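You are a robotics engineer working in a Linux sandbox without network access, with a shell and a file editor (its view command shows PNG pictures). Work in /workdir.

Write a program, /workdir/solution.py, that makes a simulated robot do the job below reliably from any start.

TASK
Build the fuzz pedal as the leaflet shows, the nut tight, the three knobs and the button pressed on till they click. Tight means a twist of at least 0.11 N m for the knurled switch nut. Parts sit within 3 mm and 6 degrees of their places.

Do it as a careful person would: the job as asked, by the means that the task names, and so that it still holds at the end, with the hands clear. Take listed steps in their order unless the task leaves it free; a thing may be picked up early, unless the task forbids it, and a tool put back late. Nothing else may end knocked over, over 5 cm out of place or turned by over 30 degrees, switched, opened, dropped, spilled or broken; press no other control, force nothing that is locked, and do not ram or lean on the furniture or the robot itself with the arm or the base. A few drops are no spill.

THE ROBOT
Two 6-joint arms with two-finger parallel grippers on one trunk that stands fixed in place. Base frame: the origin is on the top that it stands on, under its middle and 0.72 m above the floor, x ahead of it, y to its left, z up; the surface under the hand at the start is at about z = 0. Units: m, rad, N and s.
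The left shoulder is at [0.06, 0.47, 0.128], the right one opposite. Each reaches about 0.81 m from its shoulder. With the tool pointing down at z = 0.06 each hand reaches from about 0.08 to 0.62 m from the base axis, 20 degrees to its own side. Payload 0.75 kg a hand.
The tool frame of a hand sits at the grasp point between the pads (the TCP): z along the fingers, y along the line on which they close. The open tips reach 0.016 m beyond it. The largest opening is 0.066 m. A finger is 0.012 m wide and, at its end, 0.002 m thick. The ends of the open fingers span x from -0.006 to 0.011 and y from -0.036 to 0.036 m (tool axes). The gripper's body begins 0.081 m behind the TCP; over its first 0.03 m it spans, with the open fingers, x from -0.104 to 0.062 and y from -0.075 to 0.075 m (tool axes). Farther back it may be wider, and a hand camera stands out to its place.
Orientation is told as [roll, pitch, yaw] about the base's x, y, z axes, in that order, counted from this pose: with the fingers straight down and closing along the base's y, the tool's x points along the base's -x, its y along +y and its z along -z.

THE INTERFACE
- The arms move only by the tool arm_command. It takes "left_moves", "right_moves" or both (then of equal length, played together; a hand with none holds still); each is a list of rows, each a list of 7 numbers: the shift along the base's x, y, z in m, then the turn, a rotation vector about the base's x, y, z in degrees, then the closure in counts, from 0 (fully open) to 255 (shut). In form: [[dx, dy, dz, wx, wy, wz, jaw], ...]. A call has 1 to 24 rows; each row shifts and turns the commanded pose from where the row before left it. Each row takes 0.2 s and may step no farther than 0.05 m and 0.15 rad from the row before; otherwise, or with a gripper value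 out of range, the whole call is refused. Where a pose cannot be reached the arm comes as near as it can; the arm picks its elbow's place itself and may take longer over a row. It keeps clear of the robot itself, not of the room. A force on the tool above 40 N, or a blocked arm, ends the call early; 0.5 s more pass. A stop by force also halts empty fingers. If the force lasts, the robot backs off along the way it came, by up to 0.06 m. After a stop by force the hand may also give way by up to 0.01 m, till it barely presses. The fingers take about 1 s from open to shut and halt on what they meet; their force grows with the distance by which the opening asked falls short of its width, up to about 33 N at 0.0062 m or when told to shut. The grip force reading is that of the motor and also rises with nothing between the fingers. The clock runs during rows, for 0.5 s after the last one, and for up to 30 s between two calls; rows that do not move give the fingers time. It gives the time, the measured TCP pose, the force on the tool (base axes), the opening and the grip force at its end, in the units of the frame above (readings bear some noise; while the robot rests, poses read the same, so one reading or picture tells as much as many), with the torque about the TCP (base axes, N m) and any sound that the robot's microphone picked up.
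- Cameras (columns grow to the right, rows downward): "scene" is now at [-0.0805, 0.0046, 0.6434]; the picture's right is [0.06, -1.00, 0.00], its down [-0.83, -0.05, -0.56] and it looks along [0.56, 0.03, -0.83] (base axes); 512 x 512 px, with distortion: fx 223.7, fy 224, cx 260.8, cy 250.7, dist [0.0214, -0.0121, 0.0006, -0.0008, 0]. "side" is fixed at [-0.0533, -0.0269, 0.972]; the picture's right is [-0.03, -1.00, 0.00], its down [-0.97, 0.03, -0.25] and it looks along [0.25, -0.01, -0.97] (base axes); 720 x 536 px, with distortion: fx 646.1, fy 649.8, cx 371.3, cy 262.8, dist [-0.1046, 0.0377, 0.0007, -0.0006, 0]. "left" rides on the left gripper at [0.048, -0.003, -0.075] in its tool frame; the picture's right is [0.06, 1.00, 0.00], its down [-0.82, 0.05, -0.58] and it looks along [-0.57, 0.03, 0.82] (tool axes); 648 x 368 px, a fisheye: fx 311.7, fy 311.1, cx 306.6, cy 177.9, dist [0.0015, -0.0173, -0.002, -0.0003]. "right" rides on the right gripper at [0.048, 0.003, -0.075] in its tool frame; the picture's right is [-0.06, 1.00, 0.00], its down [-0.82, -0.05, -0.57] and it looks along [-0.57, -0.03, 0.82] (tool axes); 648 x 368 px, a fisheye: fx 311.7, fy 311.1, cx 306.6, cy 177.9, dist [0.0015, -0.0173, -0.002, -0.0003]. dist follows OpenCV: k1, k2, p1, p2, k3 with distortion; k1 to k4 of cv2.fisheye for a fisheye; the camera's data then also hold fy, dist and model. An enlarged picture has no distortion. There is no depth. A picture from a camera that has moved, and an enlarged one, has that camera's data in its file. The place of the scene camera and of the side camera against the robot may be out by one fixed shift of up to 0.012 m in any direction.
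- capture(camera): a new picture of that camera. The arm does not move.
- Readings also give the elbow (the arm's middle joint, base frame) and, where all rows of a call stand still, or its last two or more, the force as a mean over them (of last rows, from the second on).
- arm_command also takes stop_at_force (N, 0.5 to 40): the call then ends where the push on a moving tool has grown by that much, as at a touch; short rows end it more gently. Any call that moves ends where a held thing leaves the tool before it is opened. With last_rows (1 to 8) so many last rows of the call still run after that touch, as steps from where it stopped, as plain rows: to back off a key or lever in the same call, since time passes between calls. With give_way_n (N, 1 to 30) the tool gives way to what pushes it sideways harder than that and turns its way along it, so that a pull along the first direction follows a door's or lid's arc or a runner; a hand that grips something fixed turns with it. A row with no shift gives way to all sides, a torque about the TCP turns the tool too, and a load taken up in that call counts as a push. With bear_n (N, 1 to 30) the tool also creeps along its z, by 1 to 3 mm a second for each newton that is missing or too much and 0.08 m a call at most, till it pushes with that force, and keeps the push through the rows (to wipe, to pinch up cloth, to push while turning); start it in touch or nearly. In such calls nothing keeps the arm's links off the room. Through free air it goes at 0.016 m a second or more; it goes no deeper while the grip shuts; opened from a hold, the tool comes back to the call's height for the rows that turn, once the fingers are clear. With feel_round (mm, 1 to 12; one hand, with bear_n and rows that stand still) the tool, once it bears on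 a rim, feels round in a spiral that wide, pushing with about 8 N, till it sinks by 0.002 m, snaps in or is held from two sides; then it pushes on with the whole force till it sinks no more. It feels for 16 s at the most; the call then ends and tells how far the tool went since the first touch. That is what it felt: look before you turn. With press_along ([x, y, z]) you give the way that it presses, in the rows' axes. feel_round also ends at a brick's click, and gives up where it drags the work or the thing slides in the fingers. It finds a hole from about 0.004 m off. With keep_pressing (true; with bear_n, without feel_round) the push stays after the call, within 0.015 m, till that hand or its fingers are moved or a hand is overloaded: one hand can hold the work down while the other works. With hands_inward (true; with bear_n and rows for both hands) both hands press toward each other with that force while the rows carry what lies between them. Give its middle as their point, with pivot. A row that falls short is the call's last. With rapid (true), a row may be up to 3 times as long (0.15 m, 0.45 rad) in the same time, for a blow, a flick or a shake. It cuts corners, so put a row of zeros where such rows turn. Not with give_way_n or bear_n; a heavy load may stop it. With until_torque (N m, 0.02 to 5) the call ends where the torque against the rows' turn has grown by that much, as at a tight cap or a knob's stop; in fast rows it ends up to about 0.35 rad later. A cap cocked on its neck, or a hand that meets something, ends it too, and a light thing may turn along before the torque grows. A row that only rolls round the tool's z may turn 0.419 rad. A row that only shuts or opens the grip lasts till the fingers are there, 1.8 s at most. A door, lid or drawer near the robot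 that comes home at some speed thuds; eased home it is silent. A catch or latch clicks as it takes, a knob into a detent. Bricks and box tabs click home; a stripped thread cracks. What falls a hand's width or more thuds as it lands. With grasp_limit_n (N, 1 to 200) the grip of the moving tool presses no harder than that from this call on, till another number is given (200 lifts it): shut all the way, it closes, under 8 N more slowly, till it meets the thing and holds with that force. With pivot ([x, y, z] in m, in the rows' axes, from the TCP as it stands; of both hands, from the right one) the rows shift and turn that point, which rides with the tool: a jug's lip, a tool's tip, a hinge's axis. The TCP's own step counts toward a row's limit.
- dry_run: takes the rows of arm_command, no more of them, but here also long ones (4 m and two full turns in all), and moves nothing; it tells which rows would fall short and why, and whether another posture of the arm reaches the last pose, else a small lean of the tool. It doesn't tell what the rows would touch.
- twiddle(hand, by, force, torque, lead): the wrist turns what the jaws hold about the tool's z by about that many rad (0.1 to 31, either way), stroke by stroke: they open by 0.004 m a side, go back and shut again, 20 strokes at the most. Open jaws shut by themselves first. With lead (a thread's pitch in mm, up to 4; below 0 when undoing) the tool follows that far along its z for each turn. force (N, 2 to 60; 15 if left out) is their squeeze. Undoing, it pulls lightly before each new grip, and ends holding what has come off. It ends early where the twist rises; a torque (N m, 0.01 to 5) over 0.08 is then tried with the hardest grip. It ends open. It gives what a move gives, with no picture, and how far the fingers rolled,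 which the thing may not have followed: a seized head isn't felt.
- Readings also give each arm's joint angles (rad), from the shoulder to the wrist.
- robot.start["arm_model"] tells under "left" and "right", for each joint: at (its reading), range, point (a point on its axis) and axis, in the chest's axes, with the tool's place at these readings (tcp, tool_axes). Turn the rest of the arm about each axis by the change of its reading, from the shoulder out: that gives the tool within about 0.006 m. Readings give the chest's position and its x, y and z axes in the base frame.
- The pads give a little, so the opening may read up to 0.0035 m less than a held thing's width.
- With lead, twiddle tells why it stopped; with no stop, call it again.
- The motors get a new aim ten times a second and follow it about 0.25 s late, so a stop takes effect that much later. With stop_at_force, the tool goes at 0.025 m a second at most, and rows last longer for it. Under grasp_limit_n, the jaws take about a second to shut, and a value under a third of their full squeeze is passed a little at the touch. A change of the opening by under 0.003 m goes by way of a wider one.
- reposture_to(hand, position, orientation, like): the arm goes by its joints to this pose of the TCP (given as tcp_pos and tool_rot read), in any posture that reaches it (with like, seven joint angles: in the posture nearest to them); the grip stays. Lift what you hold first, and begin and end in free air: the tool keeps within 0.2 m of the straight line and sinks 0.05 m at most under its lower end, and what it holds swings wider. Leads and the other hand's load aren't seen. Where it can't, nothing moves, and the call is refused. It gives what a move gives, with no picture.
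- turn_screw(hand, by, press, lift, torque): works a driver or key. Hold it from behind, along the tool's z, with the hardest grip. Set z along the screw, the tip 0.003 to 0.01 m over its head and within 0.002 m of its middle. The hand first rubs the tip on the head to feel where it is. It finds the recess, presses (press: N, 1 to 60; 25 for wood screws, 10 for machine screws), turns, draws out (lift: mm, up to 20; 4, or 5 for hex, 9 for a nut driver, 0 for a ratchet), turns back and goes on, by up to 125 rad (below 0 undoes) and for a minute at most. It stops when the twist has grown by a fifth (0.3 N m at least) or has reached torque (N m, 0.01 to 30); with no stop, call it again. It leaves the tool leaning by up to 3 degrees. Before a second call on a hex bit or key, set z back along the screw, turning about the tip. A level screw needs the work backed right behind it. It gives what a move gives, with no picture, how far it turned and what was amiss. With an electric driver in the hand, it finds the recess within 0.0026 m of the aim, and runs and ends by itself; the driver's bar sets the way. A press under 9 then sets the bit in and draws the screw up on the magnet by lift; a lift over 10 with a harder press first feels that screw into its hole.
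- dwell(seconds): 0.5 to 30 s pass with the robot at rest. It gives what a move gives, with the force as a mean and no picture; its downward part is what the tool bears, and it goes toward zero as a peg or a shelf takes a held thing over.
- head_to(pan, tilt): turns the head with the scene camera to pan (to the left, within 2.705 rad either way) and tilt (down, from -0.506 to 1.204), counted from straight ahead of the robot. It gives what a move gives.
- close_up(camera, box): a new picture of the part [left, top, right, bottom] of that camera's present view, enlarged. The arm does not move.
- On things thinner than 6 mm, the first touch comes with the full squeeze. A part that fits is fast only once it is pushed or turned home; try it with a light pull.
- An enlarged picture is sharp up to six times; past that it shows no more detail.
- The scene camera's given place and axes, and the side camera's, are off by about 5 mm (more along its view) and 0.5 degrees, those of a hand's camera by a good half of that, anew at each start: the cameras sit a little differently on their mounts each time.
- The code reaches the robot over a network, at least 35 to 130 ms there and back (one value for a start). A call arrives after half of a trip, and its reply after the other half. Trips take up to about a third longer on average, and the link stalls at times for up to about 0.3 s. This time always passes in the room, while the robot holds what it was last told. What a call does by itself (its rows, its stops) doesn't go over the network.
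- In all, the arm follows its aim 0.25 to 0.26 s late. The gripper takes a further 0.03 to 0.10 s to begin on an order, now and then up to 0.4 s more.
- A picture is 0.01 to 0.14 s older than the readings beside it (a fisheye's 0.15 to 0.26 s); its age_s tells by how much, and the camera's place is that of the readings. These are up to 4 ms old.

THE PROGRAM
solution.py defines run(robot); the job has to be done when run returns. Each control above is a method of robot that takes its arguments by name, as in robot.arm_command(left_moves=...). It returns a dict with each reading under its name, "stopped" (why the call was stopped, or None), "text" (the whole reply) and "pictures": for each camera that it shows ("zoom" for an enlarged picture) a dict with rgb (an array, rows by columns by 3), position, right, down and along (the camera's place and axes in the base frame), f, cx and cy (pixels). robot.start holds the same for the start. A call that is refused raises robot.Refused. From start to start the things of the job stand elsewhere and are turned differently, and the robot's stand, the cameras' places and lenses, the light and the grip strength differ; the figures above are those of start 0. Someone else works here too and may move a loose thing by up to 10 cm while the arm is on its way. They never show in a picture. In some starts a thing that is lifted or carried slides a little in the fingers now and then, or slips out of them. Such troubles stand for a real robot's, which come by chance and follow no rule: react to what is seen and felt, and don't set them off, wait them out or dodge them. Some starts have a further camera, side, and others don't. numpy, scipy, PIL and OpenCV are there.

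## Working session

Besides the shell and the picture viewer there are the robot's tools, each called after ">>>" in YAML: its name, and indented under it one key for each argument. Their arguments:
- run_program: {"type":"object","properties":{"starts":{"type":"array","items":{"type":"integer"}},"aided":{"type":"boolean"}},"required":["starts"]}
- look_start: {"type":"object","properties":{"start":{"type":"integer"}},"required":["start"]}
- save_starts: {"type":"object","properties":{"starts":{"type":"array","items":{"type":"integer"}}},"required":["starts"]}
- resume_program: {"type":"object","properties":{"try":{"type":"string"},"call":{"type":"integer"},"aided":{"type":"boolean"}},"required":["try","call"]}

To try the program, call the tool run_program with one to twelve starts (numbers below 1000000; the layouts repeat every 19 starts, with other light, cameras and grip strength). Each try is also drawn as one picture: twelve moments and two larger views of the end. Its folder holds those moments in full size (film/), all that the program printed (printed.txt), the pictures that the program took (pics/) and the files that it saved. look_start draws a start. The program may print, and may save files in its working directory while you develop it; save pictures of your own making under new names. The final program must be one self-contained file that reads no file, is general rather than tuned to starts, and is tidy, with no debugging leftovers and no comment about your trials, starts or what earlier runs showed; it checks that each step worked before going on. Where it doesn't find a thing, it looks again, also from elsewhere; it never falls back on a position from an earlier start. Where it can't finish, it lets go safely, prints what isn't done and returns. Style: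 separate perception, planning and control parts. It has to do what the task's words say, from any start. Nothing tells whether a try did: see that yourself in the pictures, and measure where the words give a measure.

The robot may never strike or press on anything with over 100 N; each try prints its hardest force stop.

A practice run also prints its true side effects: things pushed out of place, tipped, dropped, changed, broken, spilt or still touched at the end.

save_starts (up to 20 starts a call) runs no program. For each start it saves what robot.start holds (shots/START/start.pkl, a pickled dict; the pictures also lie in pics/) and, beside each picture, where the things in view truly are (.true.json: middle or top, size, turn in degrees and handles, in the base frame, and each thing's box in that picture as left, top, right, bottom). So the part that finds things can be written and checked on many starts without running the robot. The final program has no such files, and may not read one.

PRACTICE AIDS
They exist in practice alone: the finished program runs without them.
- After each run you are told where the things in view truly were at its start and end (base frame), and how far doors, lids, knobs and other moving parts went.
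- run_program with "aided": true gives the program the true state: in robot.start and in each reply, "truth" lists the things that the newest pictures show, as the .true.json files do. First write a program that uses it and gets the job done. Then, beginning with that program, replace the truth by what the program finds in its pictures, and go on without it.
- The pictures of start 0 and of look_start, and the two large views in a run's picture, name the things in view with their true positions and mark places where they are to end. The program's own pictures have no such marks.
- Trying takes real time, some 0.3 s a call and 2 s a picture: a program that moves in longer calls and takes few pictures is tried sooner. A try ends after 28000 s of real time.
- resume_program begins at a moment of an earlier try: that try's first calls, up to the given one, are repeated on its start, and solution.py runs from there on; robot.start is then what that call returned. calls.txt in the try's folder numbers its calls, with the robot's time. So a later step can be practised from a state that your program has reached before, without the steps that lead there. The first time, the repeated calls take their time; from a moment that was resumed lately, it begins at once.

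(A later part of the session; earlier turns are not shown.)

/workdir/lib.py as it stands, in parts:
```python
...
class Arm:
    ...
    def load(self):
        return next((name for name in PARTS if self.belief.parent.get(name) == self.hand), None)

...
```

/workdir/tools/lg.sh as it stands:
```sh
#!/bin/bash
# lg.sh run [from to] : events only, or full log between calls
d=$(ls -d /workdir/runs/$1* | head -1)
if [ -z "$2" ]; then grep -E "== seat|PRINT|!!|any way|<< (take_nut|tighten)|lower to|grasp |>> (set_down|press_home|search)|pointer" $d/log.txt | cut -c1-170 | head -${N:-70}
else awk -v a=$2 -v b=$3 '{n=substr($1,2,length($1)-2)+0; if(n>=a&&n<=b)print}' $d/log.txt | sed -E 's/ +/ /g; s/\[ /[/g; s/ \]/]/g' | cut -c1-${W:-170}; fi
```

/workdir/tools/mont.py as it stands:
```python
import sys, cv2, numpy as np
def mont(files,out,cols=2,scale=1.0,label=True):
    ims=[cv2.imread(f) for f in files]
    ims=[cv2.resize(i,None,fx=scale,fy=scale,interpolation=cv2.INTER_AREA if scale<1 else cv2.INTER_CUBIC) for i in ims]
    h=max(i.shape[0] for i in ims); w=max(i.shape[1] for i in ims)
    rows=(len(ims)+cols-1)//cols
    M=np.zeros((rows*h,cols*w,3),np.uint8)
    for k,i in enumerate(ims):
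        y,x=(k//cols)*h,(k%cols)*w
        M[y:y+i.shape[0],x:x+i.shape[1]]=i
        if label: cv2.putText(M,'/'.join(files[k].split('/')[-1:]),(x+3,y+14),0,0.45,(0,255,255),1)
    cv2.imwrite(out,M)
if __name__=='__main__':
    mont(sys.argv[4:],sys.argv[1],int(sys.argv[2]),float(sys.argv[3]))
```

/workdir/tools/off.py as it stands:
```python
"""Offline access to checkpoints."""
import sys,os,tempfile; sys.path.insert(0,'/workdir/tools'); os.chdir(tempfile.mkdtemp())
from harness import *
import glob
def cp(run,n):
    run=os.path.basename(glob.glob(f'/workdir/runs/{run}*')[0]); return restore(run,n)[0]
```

```bash
cd /workdir; W=200 tools/lg.sh 037_start25 71 130 | grep -v "t=.* [lr] [0-9]* \[" | head -50; echo; grep -a -A2 ">> recognise" runs/03[3-7]*/log.txt | grep -a " fit " | awk '{ if ($5+0>0.6 || $4+0>0.6) print }' | sed -E 's/ +/ /g; s/\[ /[/g' | awk '{for(i=1;i<=NF;i++) if($i=="chi") c=$(i+1); if(c>15 && $0 !~ /17[0-9]\.[0-9]*\] sd|18[0-9]\.[0-9]* ?\] sd|17[0-9]\. ?\] sd/) print}' | cut -c6-170 | head -40
```

```text
[79] survey base [25 16 0] battery [0 13 -1] board [29 20 -4] shell [31 28 -3] washer [21 12 0] nut [30 15 0] red [18 10 0] cream [24 11 0] blue [25 13 0] button [27 12 -1] 7.6s
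[79] == step battery t=118
[79] >> deliver battery
[80] fit battery 0.79 131 chi 8 f1050 innov [-0.2 -0.2 -1.7 -1.4 0.9 0.2] sd [0.5 0.5 0.6 1.5 1.5 1.5] 0.1s
[80] >> set_down battery
[83] fit battery 0.81 117 chi 30 f1062 innov [0.4 -0.6 -3.1 -2.6 2.3 -0.3] sd [0.5 0.5 0.6 1.5 1.5 1.5] 0.2s
[84] lower from [-0.7 -0.1 7.9 -0.6 0.1 0.1]
[87] push 6.3
[87] lower to HELD -15.0 [0.2 0.1 0. 0.1 0. -0.1]
[90] >> recognise battery
[91] fit battery 0.83 140 chi 0 f1179 innov [-0.3 0.1 -1.4 1.4 1.1 0.3] sd [2.6 2.1 2.4 5. 5. 5.] 0.4s
[91] fit battery 0.61 103 chi 1282 f1179 innov [-0.8 0.6 2.7 1. -4.1 -179.4] sd [2.6 2.1 2.4 5. 5. 5.] 0.2s
[91] << recognise True
[91] == step base t=151
[91] >> prepare_base
[91] >> pick base
[91] grasp base ('left', 'cost 6.2 open 32 z in part', array([0., 0., -1.]), 'cam side', array([-0., 1.])) 0.2s
[92] >> recognise base
[93] fit base 0.77 324 chi 2 f586 innov [2.7 3.7 0.7 -0.2 0.2 4.6] sd [5. 6.1 4.2 1.1 1.1 4.2] 0.6s
[93] fit base 0.44 182 chi 1769 f586 innov [4.2 -16. 0.2 -0.8 -1.6 -175.2] sd [5. 6.1 4.2 1.1 1.1 4.2] 0.6s
[93] << recognise True
[93] grasp base ('left', 'cost 6.1 open 32 z in part', array([0., 0., -1.]), 'cam side', array([-0.1, 1.])) 0.1s
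[95] fit base 0.75 297 chi 0 f677 innov [0.3 -0.3 0.3 -0.2 -0.1 0.1] sd [1.5 1.2 1. 0.3 0.4 0.3] 0.3s
[98] fit base 0.71 228 chi 1 f541 innov [0.6 -0.3 0.4 -0. -0.2 0.1] sd [1.5 1.1 1.2 1.5 1.5 1.5] 0.4s
[101] == step base t=176
[101] >> deliver base
[102] fit base 0.62 180 chi 0 f548 innov [0.2 0.2 0.1 -0.1 0.2 0.1] sd [1.3 1.3 1.2 3.4 3.4 3.4] 1.1s
[102] >> set_down base
[104] fit base 0.63 181 chi 0 f564 innov [0.1 0. 0. 0. -0.4 -0.1] sd [0.5 0.5 0.6 1.5 1.5 1.5] 0.7s
[105] lower from [0.8 -0.9 10.1 -0.1 0.3 0.1]
[109] push 9.0
[109] lower to HELD -15.0 [-0.5 0. 0.6 -0.1 0.3 -0.1]
[112] >> recognise base
[113] fit base 0.77 294 chi 0 f582 innov [-0.4 0.3 -0.8 -0.2 -0.2 0.3] sd [2.6 2.2 2.3 5. 5. 5.] 0.4s
[113] fit base 0.30 114 chi 1288 f582 innov [-0.6 -0.1 -1.1 -0.6 -1.3 179.9] sd [2.6 2.2 2.3 5. 5. 5.] 0.4s
[113] << recognise True
[113] == step base t=192
[113] >> prepare_base
[115] fit base 0.76 313 chi 2 f822 innov [0.3 -0.5 -1.1 0.3 0.1 -0.] sd [1.9 1. 1.2 0.2 0.4 0.4] 0.1s
[118] fit right 0.97 136 chi 1 f511 innov [-0. -0.1 -0.1 -0.1 -0.1 -0.2] sd [0. 0.1 0.1 0.2 0.2 0.1] 0.1s
[119] fit base 0.14 57 chi 67 f630 innov [-13.2 18.1 -13.9 -0.2 1.6 8.6] sd [4.8 5.6 2.2 0.5 0.6 1.9] 0.3s
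[119] >> recognise base
[120] fit base 0.14 57 chi 66 f630 innov [-13.3 18.1 -13.6 -0.2 1.8 8.8] sd [4.8 5.6 2.2 0.5 0.6 1.9] 0.4s
[120] fit base 0.18 72 chi 9620 f630 innov [-18.4 2.7 -11.2 2.3 -1.8 177.1] sd [4.8 5.6 2.2 0.5 0.6 1.9] 0.4s
[121] any way base 0.25 tilt 17 2.3s
[121] << recognise False
[121] !! trouble Trouble('the base is not where it was seen')
[121] PRINT the base is not where it was seen
[121] >> recover

033_start11/log.txt-[51] fit battery 0.60 100 chi 44 f1074 innov [1.6 2.1 -4.7 2.8 -1.7 -0.1] sd [1.6 1.4 1.3 0.4 0.9 0.3] 0.2s
033_start15/log.txt-[83] fit board 0.23 69 chi 1669 f996 innov [-11. -6.7 5.7 -3.3 -0.7 -167.6] sd [5.5 5.7 4. 8. 8. 4.1] 0.3s
033_start15/log.txt-[211] fit washer 0.08 11 chi 29 f1403 innov [-9.5 24. 12.5 4.5 -1.5 -0.4] sd [5.5 4.7 4.1 8. 8. 4.1] 0.5s
033_start15/log.txt-[227] fit washer 0.92 142 chi 29 f1511 innov [1.9 -3.8 -5.5 -24.7 33.7 0. ] sd [4.4 4.4 5.2 8. 8. 4. ] 0.3s
035_start11/log.txt-[52] fit battery 0.58 97 chi 46 f1105 innov [1.3 2.2 -5.9 2.8 -1.7 -0.1] sd [1.6 1.5 1.4 0.4 0.9 0.3] 0.2s
035_start16/log.txt-[22] fit base 0.25 65 chi 45 f432 innov [-40. 94.1 29.8 5.7 3. 6.1] sd [18.2 20. 14. 2.7 3. 4.7] 0.3s
037_start25/log.txt-[50] fit base 0.70 237 chi 133 f374 innov [50.7 -80.3 -6.7 0.4 -0.4 -3.1] sd [14.2 14.6 13.6 2.5 2.6 2.8] 0.2s
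037_start25/log.txt-[120] fit base 0.14 57 chi 66 f630 innov [-13.3 18.1 -13.6 -0.2 1.8 8.8] sd [4.8 5.6 2.2 0.5 0.6 1.9] 0.4s
037_start25/log.txt-[135] fit base 0.22 91 chi 52 f581 innov [-31.1 9.4 -7.5 -2.6 -3.7 0.2] sd [6.4 7.3 4.6 1.2 1.2 4.3] 0.5s
037_start25/log.txt-[150] fit base 0.06 25 chi 20 f601 innov [19.4 0.3 15.2 0.9 0.3 -1.7] sd [7. 6.4 5. 1.4 1.4 4.3] 0.3s
037_start25/log.txt-[203] fit base 0.12 49 chi 73 f625 innov [-12.2 18.4 -14.8 -0.2 2.4 9.1] sd [4.8 5.6 2.2 0.5 0.6 1.9] 0.3s
037_start33/log.txt-[517] fit cream 0.89 78 chi 25 f1353 innov [-6.4 9.2 7. 28.4 20. -0.3] sd [4.6 4.5 5.7 8. 8. 4.1] 0.5s
037_start34/log.txt-[176] fit washer 0.88 128 chi 17 f1405 innov [0.1 -2. -2. -31.4 7.7 -0. ] sd [5.4 4.6 4.1 8. 8. 4. ] 0.4s
037_start34/log.txt-[588] fit button 0.60 74 chi 72 f1688 innov [-1.4 -0.4 3.6 0.2 5. 0.1] sd [1.9 1.4 0.9 0.4 0.6 6.5] 0.1s
037_start36/log.txt-[527] fit cream 0.77 111 chi 84 f1648 innov [1.5 1.8 1.4 6.7 -1. -1.2] sd [1.8 1.9 1. 1. 1.2 6.8] 0.1s
```

```bash
cd /workdir; W=200 tools/lg.sh 037_start31 0 8;  W=200 tools/lg.sh 037_start31 470 492; cat tools/t_mic.py
```

```text
[1] t=2 l 8 [-134.4 0.8 1.7] p [199.9 114.1 213.9] F [6.1, -13.4, 3.8] Tz 0.0 w 66.2 0.1 
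[2] t=5 l 10 [0.5 187.1 -17.5] p [200.3 300.2 202.8] F [5.1, -5.9, 1.7] Tz 0.03 w 66.2 0.0 
[3] t=7 l 9 [73.7 136.4 -3.8] p [268.5 438.6 195.7] F [-7.2, -0.5, -2.9] Tz 0.02 w 66.2 0.0 
[4] !! moved boom microphone [0.38, -0.12, 0.287] 90.0 -> [0.38, -0.12, 0.286] 124.0
[4] t=10 r 11 [-250.5 0.1 0.6] p [201.2 -172.8 215.9] F [5.6, 10.7, 3.2] Tz -0.02 w 66.2 0.1 
[5] t=12 r 8 [-1.1 -127.9 -18.1] p [197.7 -301.8 201.6] F [4.5, 7.4, 2.3] Tz -0.04 w 66.2 0.1 
[6] t=15 r 9 [77.5 -137.5 -2.5] p [270.5 -439. 198.6] F [-7.3, -0.7, -2.7] Tz -0.02 w 66.2 0.0 
[7] t=16 head_to r 0 {'pan': 0.0, 'tilt': 1.1} p [270.7 -439. 198.8] F [-6.2, -0.7, -3.1] Tz -0.02 w 66.2 0.1 
[470] t=632 l 6 [0.8 -4. 16.4] p [206.5 131.4 62.2] F [-0.1, -1.2, -8.0] Tz -0.05 w 34.1 0.0 
[471] t=634 l 6 [1.2 -1.7 28.3] p [207.5 129.9 90.5] F [0.7, -1.7, -7.3] Tz 0.01 w 34.1 0.1 
[472] fit shell 0.83 195 chi 4 f504 innov [0.2 -0.4 -0.6 -0.4 -0.2 -1.9] sd [1.9 1.7 0.8 0.2 0.3 1.1] 0.2s
[473] fit switch 0.90 25 chi 2 f1671 innov [0.3 0.2 -0.5 0.2 0.2 0.2] sd [1.4 0.4 0.5 0.2 0.2 2.] 0.1s
[473] == step red t=634
[473] >> pick red
[473] grasp red ('left', 'cost 0.1 open 31 z in part', array([0., 0., -1.]), 'cam side', array([-0.7, 0.7])) 0.7s
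[474] t=638 l 7 [105.1 -8.8 -7.4] p [313.8 118.9 90.4] F [-6.9, 10.0, -1.3] Tz -0.01 w 31.1 0.0 
[474] >> recognise red
[475] fit red 0.74 63 chi 5 f1399 innov [3.2 -4.8 -2.6 -11.6 -7.7 -0.1] sd [5.6 4.4 4. 8. 8. 4.] 0.9s
[475] colour red red
[475] pointer [-0.97 0.99]
[475] << recognise True
[475] grasp red ('left', 'cost 1.7 open 31 z in part', array([0., 0., -1.]), 'cam side', array([0.1, -1.])) 1.1s
[476] t=643 l 12 [-8.3 6.2 -18.2] p [305.6 125.1 66.4] F [8.7, -11.2, -2.2] Tz 0.04 w 31.1 0.0 
[477] t=647 l 14 [-9.3 3.1 -22.2] p [295.8 128.9 43.8] F [7.3, -9.6, -3.0] Tz -0.06 w 31.1 0.0 
[478] fit red 0.31 44 chi 13 f1648 innov [-1.9 -0.1 3.5 0.9 1.3 3.6] sd [2.1 1.3 1.2 0.4 0.5 6.5] 0.3s
[478] >> recognise red
[479] fit red 0.31 45 chi 12 f1643 innov [-2. 0. 3.3 0.9 1.3 3.3] sd [2.1 1.3 1.2 0.4 0.5 6.5] 0.2s
[480] any way red 0.70 tilt 175 3.5s
[480] colour red red
[480] << recognise True
[481] !! moved pickup leaflet [0.504, 0.455, 0.133] -90.0 -> [0.512, 0.472, 0.133] -90.0
[481] t=655 l 13 [53.1 307.7 -56.8] p [371.3 396.7 20.1] F [15.7, -22.9, 20.6] Tz 0.23 w 31.6 1.8 
[481] push 23.0
[481] push 23.0
[481] !! trouble Refused('row 1 steps farther than a row can; nothing moved')
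[481] PRINT row 1 steps farther than a row can; nothing moved
[481] >> recover
[482] t=656 l 2 [8.3 -3.7 3.3] p [371.7 397.7 20.6] F [3.0, -20.7, 26.1] Tz 0.47 w 32.9 5.4 
[482] push 21.4
[483] t=656 l 1 [0. 0. 0.] p [373.7 401. 21.4] F [4.6, -20.0, 24.8] Tz 0.23 w 41.2 1.2 
[483] push 20.7
[484] t=659 l 8 [62.2 -41.7 89.1] p [413.8 389.9 78.2] F [1.4, 0.4, -6.2] Tz -0.06 w 40.3 0.1 
[485] t=660 l 13 [11.4 -83.9 282.3] p [419.5 388. 90.3] F [1.1, -3.4, -5.9] Tz -0.09 w 40.3 0.0 left hand out of reach, approached as far as the arm can: row 2 (row 2: the arm can't take that pose fro
[485] PRINT the left hand was out of reach
[485] >> recover
[486] t=661 l 2 [-2.3 13.1 -20.5] p [422.2 393.7 88.6] F [1.7, 1.5, 5.0] Tz 0.02 w 40.3 0.0 left hand out of reach, approached as far as the arm can: row 1 (row 1: the arm can't take that pose from th
[487] t=662 l 1 [0. 0. 0.] p [422. 393.8 88.2] F [0.9, 1.6, 5.2] Tz -0.06 w 48.9 0.0 
[488] t=665 l 8 [31.4 -20.1 83.4] p [452.9 373.7 160.6] F [1.5, -4.0, -9.2] Tz -0.22 w 48.9 0.2 
[488] PRINT the left hand has no free way
[488] >> recover
[489] t=672 l 2 [-1.4 3.7 -8.5] p [453.5 376.9 161.2] F [0.1, -3.7, -3.9] Tz -0.44 w 48.9 0.0 
[490] t=673 l 1 [0. 0. 0.] p [453.7 377.5 160.9] F [-0.5, -5.9, -2.7] Tz -0.32 w 56.8 0.0 
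[490] PRINT the left hand has no free way
[490] >> recover
[491] t=679 l 2 [0.2 0.1 -1.2] p [453.7 378. 160.5] F [-2.5, -3.9, 0.4] Tz -0.23 w 56.8 0.1 
[492] t=680 l 1 [0. 0. 0.] p [453.2 378.3 159.7] F [-3.0, -2.6, -4.5] Tz -0.6 w 64.6 0.0 
[492] PRINT the left hand has no free way
[492] >> recover
from off import *
import re
def moves(run):
    f=open(glob.glob(f'/workdir/runs/{run}')[0]+'/moves.pkl','rb'); out=[]
    try:
        while 1: out.append(pickle.load(f))
    except Exception: return out
if __name__=='__main__':
  run=sys.argv[1]; job=cp(run,int(sys.argv[2])); B=job.belief; print('believed mic',B.pose('microphone')[:3,3]*1e3)
  mic=np.array([float(sys.argv[3]),float(sys.argv[4]),0]); sh=pillar((26,225,356),(5,356,400))
  for m in moves(run):
    ch=B.true_chain(m['h']); g=1
    for q in [m['q0'],*m['aims'],m['q1']]:
        tool,pts,_=ch.links(q); b=hand_balls(40); fa=np.linspace(pts[4],pts[2],8)
        d=np.r_[sh.distance(apply(tool,b[:,:3])-mic)-b[:,3],sh.distance(fa-mic)-.045]
        if d.min()<g: g=d.min(); k=d.argmin()-len(b)
    if g<.03: print(m['n'],m['h'],round(g*1e3),k,m['q1'].round(2))
```

```bash
cd /workdir; d=$(ls -d runs/037_start31*); ls $d $d/film | head -60; python3 tools/mont.py v/a.jpg 4 0.7 $d/ov/475.jpg $d/ov/478.jpg $d/ov/479.jpg $d/ov/480w.jpg; ls shots; head -c 1500 $d/printed.txt
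```

```text
runs/037_start31:
calls.txt
cp_119.pkl
cp_130.pkl
cp_161.pkl
cp_17.pkl
cp_171.pkl
cp_199.pkl
cp_209.pkl
cp_244.pkl
cp_256.pkl
cp_268.pkl
cp_279.pkl
cp_317.pkl
cp_33.pkl
cp_46.pkl
cp_473.pkl
cp_52.pkl
cp_65.pkl
cp_88.pkl
cp_98.pkl
film
film.png
log.txt
map_17.pkl
moves.pkl
ov
pics
printed.txt
solution.py

runs/037_start31/film:
00_0s.png
01_31s.png
02_56s.png
03_100s.png
04_132s.png
05_167s.png
06_212s.png
07_268s.png
08_333s.png
09_463s.png
10_574s.png
11_695s.png
0
1
10
11
12
13
14
15
16
17
18
2
3
4
5
6
7
8
9
[199] the washer does not sit right; taking it up again
[481] row 1 steps farther than a row can; nothing moved
[485] the left hand was out of reach
[488] the left hand has no free way
[490] the left hand has no free way
[492] the left hand has no free way
[494] the left hand has no free way
[496] the left hand has no free way
dev abort
calls 496 t 695 real 1186
```

View /workdir/v/a.jpg

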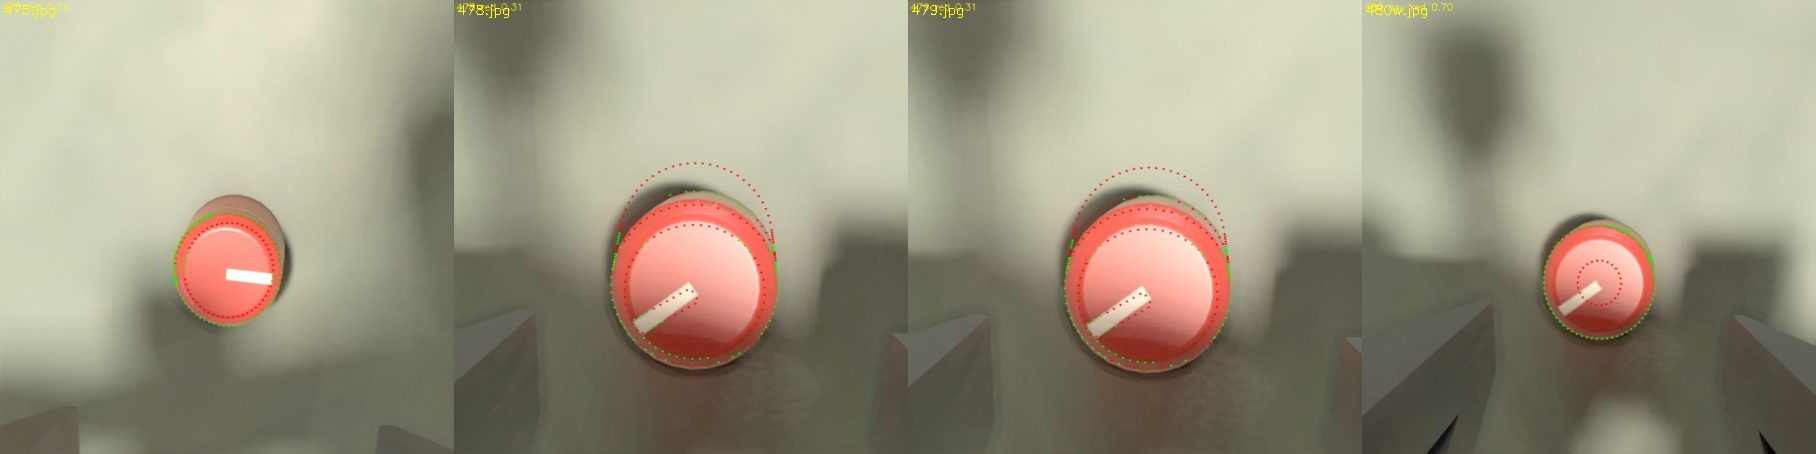

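>>> look_start:
  start: 31

```text
t: 0.0
left_tcp_pos: [0.3331, 0.1146, 0.2135]
left_tool_rot: [0.012, 0.01, -0.003]
left_force: [0.2, -0.1, -0.3]
left_torque: [-0.03, -0.01, -0.02]
left_gripper_width: 0.0662
left_finger_force: 0.1
left_joint angles: [0.916, 0.325, 0.0, 1.18, 0.002, 1.653, 0.909]
left_elbow: [0.1534, 0.3475, 0.3929]
right_tcp_pos: [0.449, -0.174, 0.2128]
right_tool_rot: [-0.011, 0.009, 0.004]
right_force: [0.3, -0.1, -0.7]
right_torque: [-0.01, 0.04, 0.01]
right_gripper_width: 0.0662
right_finger_force: 0.1
right_joint angles: [0.651, 0.497, 0.0, 0.908, -0.002, 1.751, 0.648]
right_elbow: [0.2162, -0.3511, 0.3629]
chest position: [0.0, -0.0, 0.128]
chest axes: [[1.0, 0.0004, 0.0], [-0.0004, 1.0, 0.0], [0.0, 0.0, 1.0]]
head pan, tilt: [0.175, 1.171]
pictures: runs/038_start31/pics/000_scene.png, runs/038_start31/pics/000_right.png, runs/038_start31/pics/000_left.png, runs/038_start31/pics/000_side.png
```

```bash
cd /workdir; d=$(ls -d runs/037_start31*); python3 tools/mont.py v/a.jpg 2 1.4 runs/038_start31/pics/000_scene.png runs/038_start31/pics/000_side.png  runs/038_start31/pics/000_right.png $d/film/10_574s.png; python3 - <<'E'
import json,glob
for f in glob.glob('/workdir/shots/12/pics/*scene*.true.json')+glob.glob('/workdir/shots/12/*scene*.true.json'):
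    t=json.load(open(f))
    for x in (t if isinstance(t,list) else t.get('things',t)):
        print({k:x[k] for k in x if k in('name','centre','size','yaw','tilt')})
E
```

```text
{'name': 'pedal base', 'centre': [0.098, 0.104, 0.029], 'size': [0.058, 0.112, 0.058], 'yaw': 115.0, 'tilt': 0}
{'name': 'block battery', 'centre': [0.31, -0.021, 0.009], 'size': [0.048, 0.026, 0.017], 'yaw': -54.0, 'tilt': 0}
{'name': 'circuit board', 'centre': [0.167, -0.008, 0.017], 'size': [0.049, 0.044, 0.034], 'yaw': 180.0, 'tilt': 0}
{'name': 'pedal shell', 'centre': [0.318, 0.334, 0.021], 'size': [0.058, 0.112, 0.029], 'yaw': -66.0, 'tilt': 6}
{'name': 'nylon washer', 'centre': [0.16, -0.07, 0.017], 'size': [0.021, 0.02, 0.002], 'yaw': -90.0, 'tilt': 0}
{'name': 'knurled switch nut', 'centre': [0.161, -0.27, 0.004], 'size': [0.021, 0.02, 0.008], 'yaw': -133.0, 'tilt': 0}
{'name': 'footswitch button', 'centre': [0.307, -0.266, 0.006], 'size': [0.024, 0.024, 0.012], 'yaw': -71.0, 'tilt': 0}
{'name': 'blue pedal knob', 'centre': [0.233, 0.034, 0.008], 'size': [0.017, 0.017, 0.016], 'yaw': -97.0, 'tilt': 0}
{'name': 'red pedal knob', 'centre': [0.301, 0.121, 0.008], 'size': [0.017, 0.017, 0.016], 'yaw': -46.0, 'tilt': 0}
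{'name': 'cream pedal knob', 'centre': [0.198, 0.048, 0.008], 'size': [0.017, 0.017, 0.016], 'yaw': 165.0, 'tilt': 0}
{'name': 'boom microphone', 'centre': [0.38, -0.12, 0.287], 'size': [0.046, 0.046, 0.125], 'yaw': 90.0, 'tilt': 180}
{'name': 'pedal leaflet', 'centre': [0.504, 0.03, 0.133], 'size': [0.42, 0.193, 0.265], 'yaw': -90.0, 'tilt': 0}
{'name': 'case board', 'centre': [0.215, 0.289, 0.008], 'size': [0.2, 0.18, 0.016], 'yaw': -90.0, 'tilt': 0}
{'name': 'knob board', 'centre': [0.19, -0.125, 0.008], 'size': [0.17, 0.13, 0.016], 'yaw': -90.0, 'tilt': 0}
{'name': 'pickup leaflet', 'centre': [0.504, 0.455, 0.133], 'size': [0.42, 0.193, 0.265], 'yaw': -90.0, 'tilt': 0}
```

View /workdir/v/a.jpg

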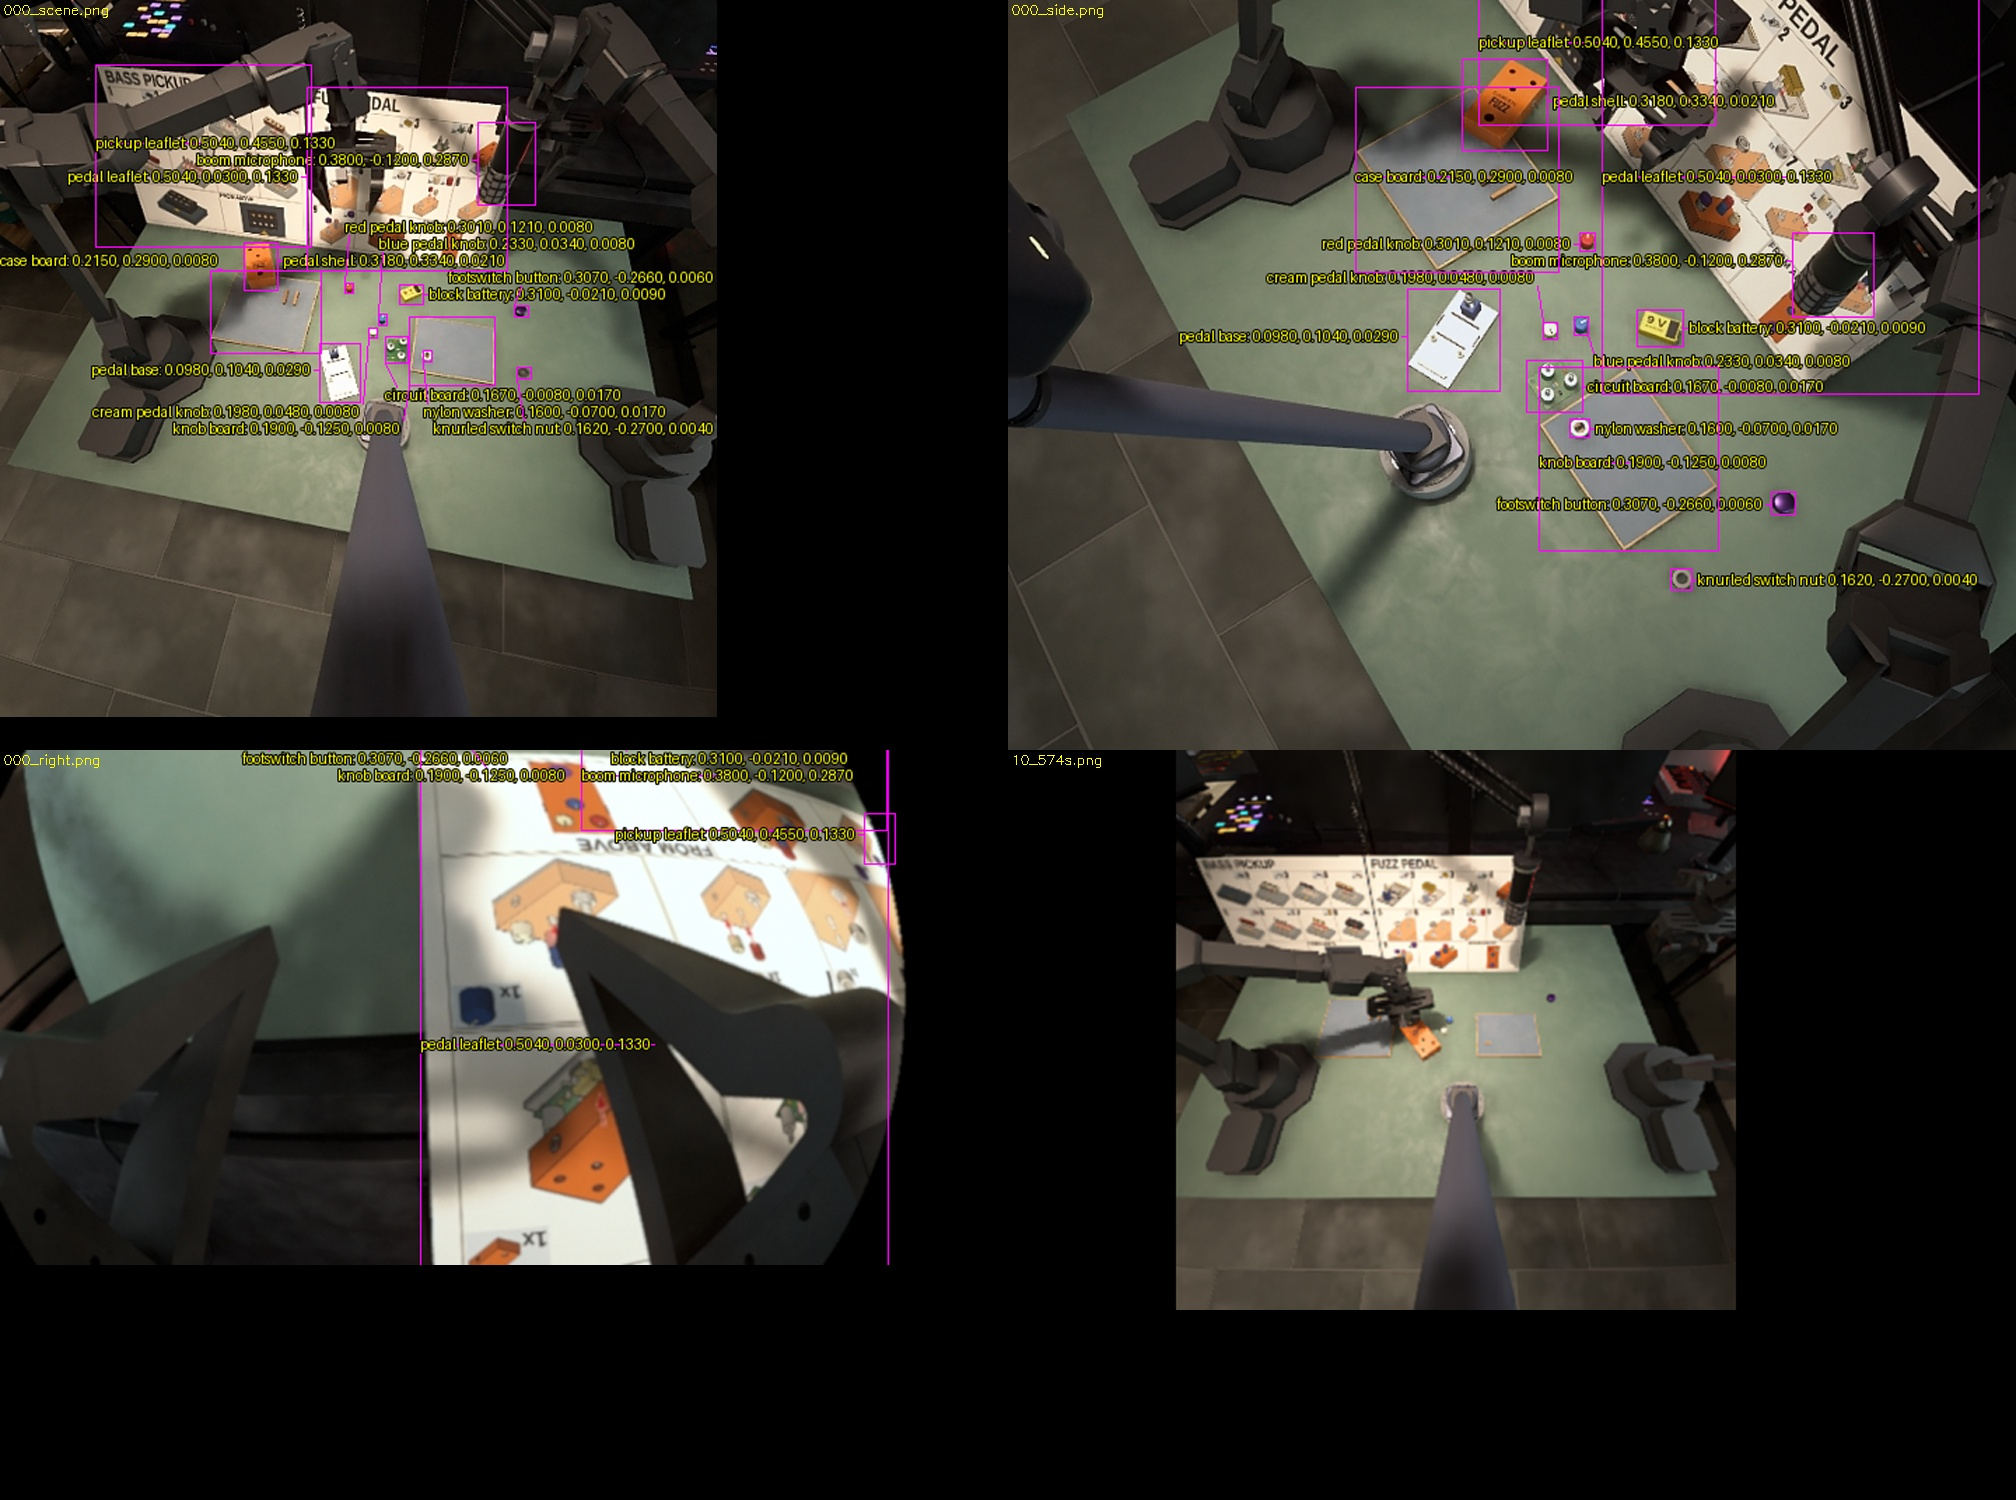

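```bash
cd /workdir; python3 - <<'E'
import json,glob,pickle,numpy as np
np.set_printoptions(precision=3,suppress=True)
for s in range(19):
    st=pickle.load(open(f'shots/{s}/start.pkl','rb')); T={}
    for f in glob.glob(f'shots/{s}/**/*.true.json',recursive=True):
        t=json.load(open(f))
        for x in (t if isinstance(t,list) else t.get('things',t)): T[x['name']]=x
    print(s,np.array(st['left_tcp_pos']),np.array(st['right_tcp_pos']),'mic',T.get('boom microphone',{}).get('centre'),T.get('boom microphone',{}).get('yaw'),'leaf',T['pedal leaflet']['centre'][:2],T['pedal leaflet']['yaw'],np.array(st['head pan, tilt']),np.array(st['pictures']['scene']['position']))
E
for d in runs/03[3-7]*; do echo $d $(grep -a -m2 "t=.* [lr] " $d/log.txt | head -1 | cut -c1-80); done | head -30; ls tools
```

```text
0 [ 0.289 -0.003  0.212] [ 0.288 -0.303  0.317] mic [0.38, -0.17, 0.287] 90.0 leaf [0.504, -0.02] -90.0 [0.058 0.977] [-0.081  0.005  0.643]
1 [0.315 0.276 0.323] [ 0.342 -0.089  0.213] mic [0.48, -0.12, 0.287] 90.0 leaf [0.604, 0.03] -90.0 [0.195 1.073] [-0.089  0.014  0.636]
2 [0.371 0.191 0.213] [ 0.263 -0.118  0.214] mic [0.38, -0.17, 0.287] 90.0 leaf [0.504, -0.02] -90.0 [0.098 1.127] [-0.092  0.007  0.632]
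3 [0.352 0.026 0.212] [ 0.388 -0.314  0.214] mic [0.48, -0.22, 0.287] 90.0 leaf [0.604, -0.07] -90.0 [0.147 1.115] [-0.092  0.01   0.633]
4 [0.337 0.101 0.213] [ 0.308 -0.171  0.243] mic [0.48, -0.17, 0.287] 90.0 leaf [0.604, -0.02] -90.0 [0.059 1.082] [-0.088  0.004  0.636]
5 [0.306 0.177 0.252] [ 0.285 -0.043  0.259] mic [0.43, -0.12, 0.287] 90.0 leaf [0.554, 0.03] -90.0 [0.115 1.075] [-0.088  0.008  0.636]
6 [0.337 0.103 0.251] [ 0.26  -0.125  0.276] mic [0.48, -0.12, 0.287] 90.0 leaf [0.604, 0.03] -90.0 [0.162 1.134] [-0.093  0.011  0.632]
7 [0.372 0.189 0.213] [ 0.34  -0.096  0.213] mic [0.48, -0.12, 0.287] 90.0 leaf [0.604, 0.03] -90.0 [0.164 1.073] [-0.089  0.012  0.636]
8 [0.325 0.137 0.213] [ 0.375 -0.182  0.214] mic [0.48, -0.12, 0.287] 90.0 leaf [0.604, 0.03] -90.0 [0.124 1.077] [-0.088  0.009  0.636]
9 [0.329 0.128 0.269] [ 0.327 -0.133  0.214] mic [0.48, -0.12, 0.287] 90.0 leaf [0.604, 0.03] -90.0 [0.143 0.946] [-0.079  0.012  0.646]
10 [0.327 0.131 0.213] [ 0.338 -0.1    0.245] mic [0.48, -0.12, 0.287] 90.0 leaf [0.604, 0.03] -90.0 [0.265 1.117] [-0.094  0.018  0.633]
runs/033_start11 [1] t=2 l 8 [-128.2 -30.5 -4.3] p [268.3 440.2 201.5] F [8.5, -0.9, 3.7] Tz
runs/033_start12 [1] t=2 l 8 [-119.1 1. 1.5] p [202. 151.8 235.2] F [5.4, -11.7, 4.9] T
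runs/033_start14 [1] t=2 l 9 [-151. 0.3 2.6] p [200.2 39.6 210. ] F [5.7, -17.1, 5.1] T
runs/033_start15 [1] t=2 l 7 [-88.8 0.4 3.6] p [199.7 -11.5 207.8] F [7.1, -24.0, 7.1] Tz 0
runs/033_start16 [1] t=2 l 9 [-179.3 0.8 0.6] p [202.1 175.3 215.5] F [5.5, -10.5, 4.8] T
runs/033_start7 [1] t=2 l 9 [-173.5 0.6 0.5] p [197.1 189.5 216.9] F [6.1, -9.9, 3.6] Tz
runs/034_start7 [250] t=356 l 6 [ 7.8 -8.2 -33.4] p [219.4 49.6 88.8] F [-5.8, 12.0, -1.5]
runs/035_start11 [1] t=2 l 8 [-128.2 -30.5 -4.3] p [268.8 440.3 201.5] F [9.1, -1.0, 3.1] Tz
runs/035_start13 [1] t=2 l 9 [-145.5 0.5 2.4] p [199.4 74.1 239.5] F [4.1, -12.4, 2.6] T
runs/035_start16 [1] t=2 l 9 [-179.3 0.8 0.6] p [202.1 175.3 215.5] F [5.5, -10.5, 4.8] T
runs/035_start17 [1] t=2 l 9 [-149.5 0.3 2.6] p [201.5 53.3 211.9] F [5.5, -15.8, 4.4] T
runs/035_start18 [1] t=2 l 8 [-137.5 0.7 2.1] p [201.8 104.5 255.3] F [4.9, -14.2, 6.5] T
runs/036_start13 [1] t=2 l 9 [-145.5 0.5 2.4] p [198.8 73.9 239.9] F [5.1, -15.8, 5.5] T
runs/037_start25 [1] t=2 l 7 [-76.1 0.8 2.7] p [199.8 89.4 271. ] F [6.2, -16.5, 8.9] Tz -
runs/037_start31 [1] t=2 l 8 [-134.4 0.8 1.7] p [199.9 114.1 213.9] F [6.1, -13.4, 3.8] T
runs/037_start32 [1] t=2 l 8 [-134.5 0.8 1.7] p [199.1 113.4 213.9] F [5.2, -12.2, 5.2] T
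runs/037_start33 [1] t=2 l 9 [-147.3 0.5 2.3] p [199.9 64.2 211.2] F [5.6, -16.1, 4.4] T
runs/037_start34 [1] t=2 l 8 [-128.5 -30.7 -4.7] p [269.5 440.7 200.5] F [9.0, -0.3, 2.8] Tz
runs/037_start36 [1] t=2 l 9 [-151.1 0.2 2.7] p [198.2 43.2 210.4] F [5.9, -17.7, 4.4] T
__pycache__
an1.py
an2.py
an3.py
an4.py
calib0.py
calib1.py
dev.py
ed.py
fing.py
harness.py
lg.sh
mont.py
mv.py
off.py
pshapes.py
sdata.py
sol.sh
sum.sh
t_col.py
t_col2.py
t_dbg.py
t_delta.py
t_fing.py
t_first.py
t_k.py
t_map.py
t_mic.py
t_plan.py
t_push.py
t_replay.py
t_route.py
t_sag.py
t_stiff.py
t_survey.py
tz.py
tz2.py
viz.pyTraceback (most recent call last):
  File "<stdin>", line 8, in <module>
KeyError: 'pedal leaflet'
```

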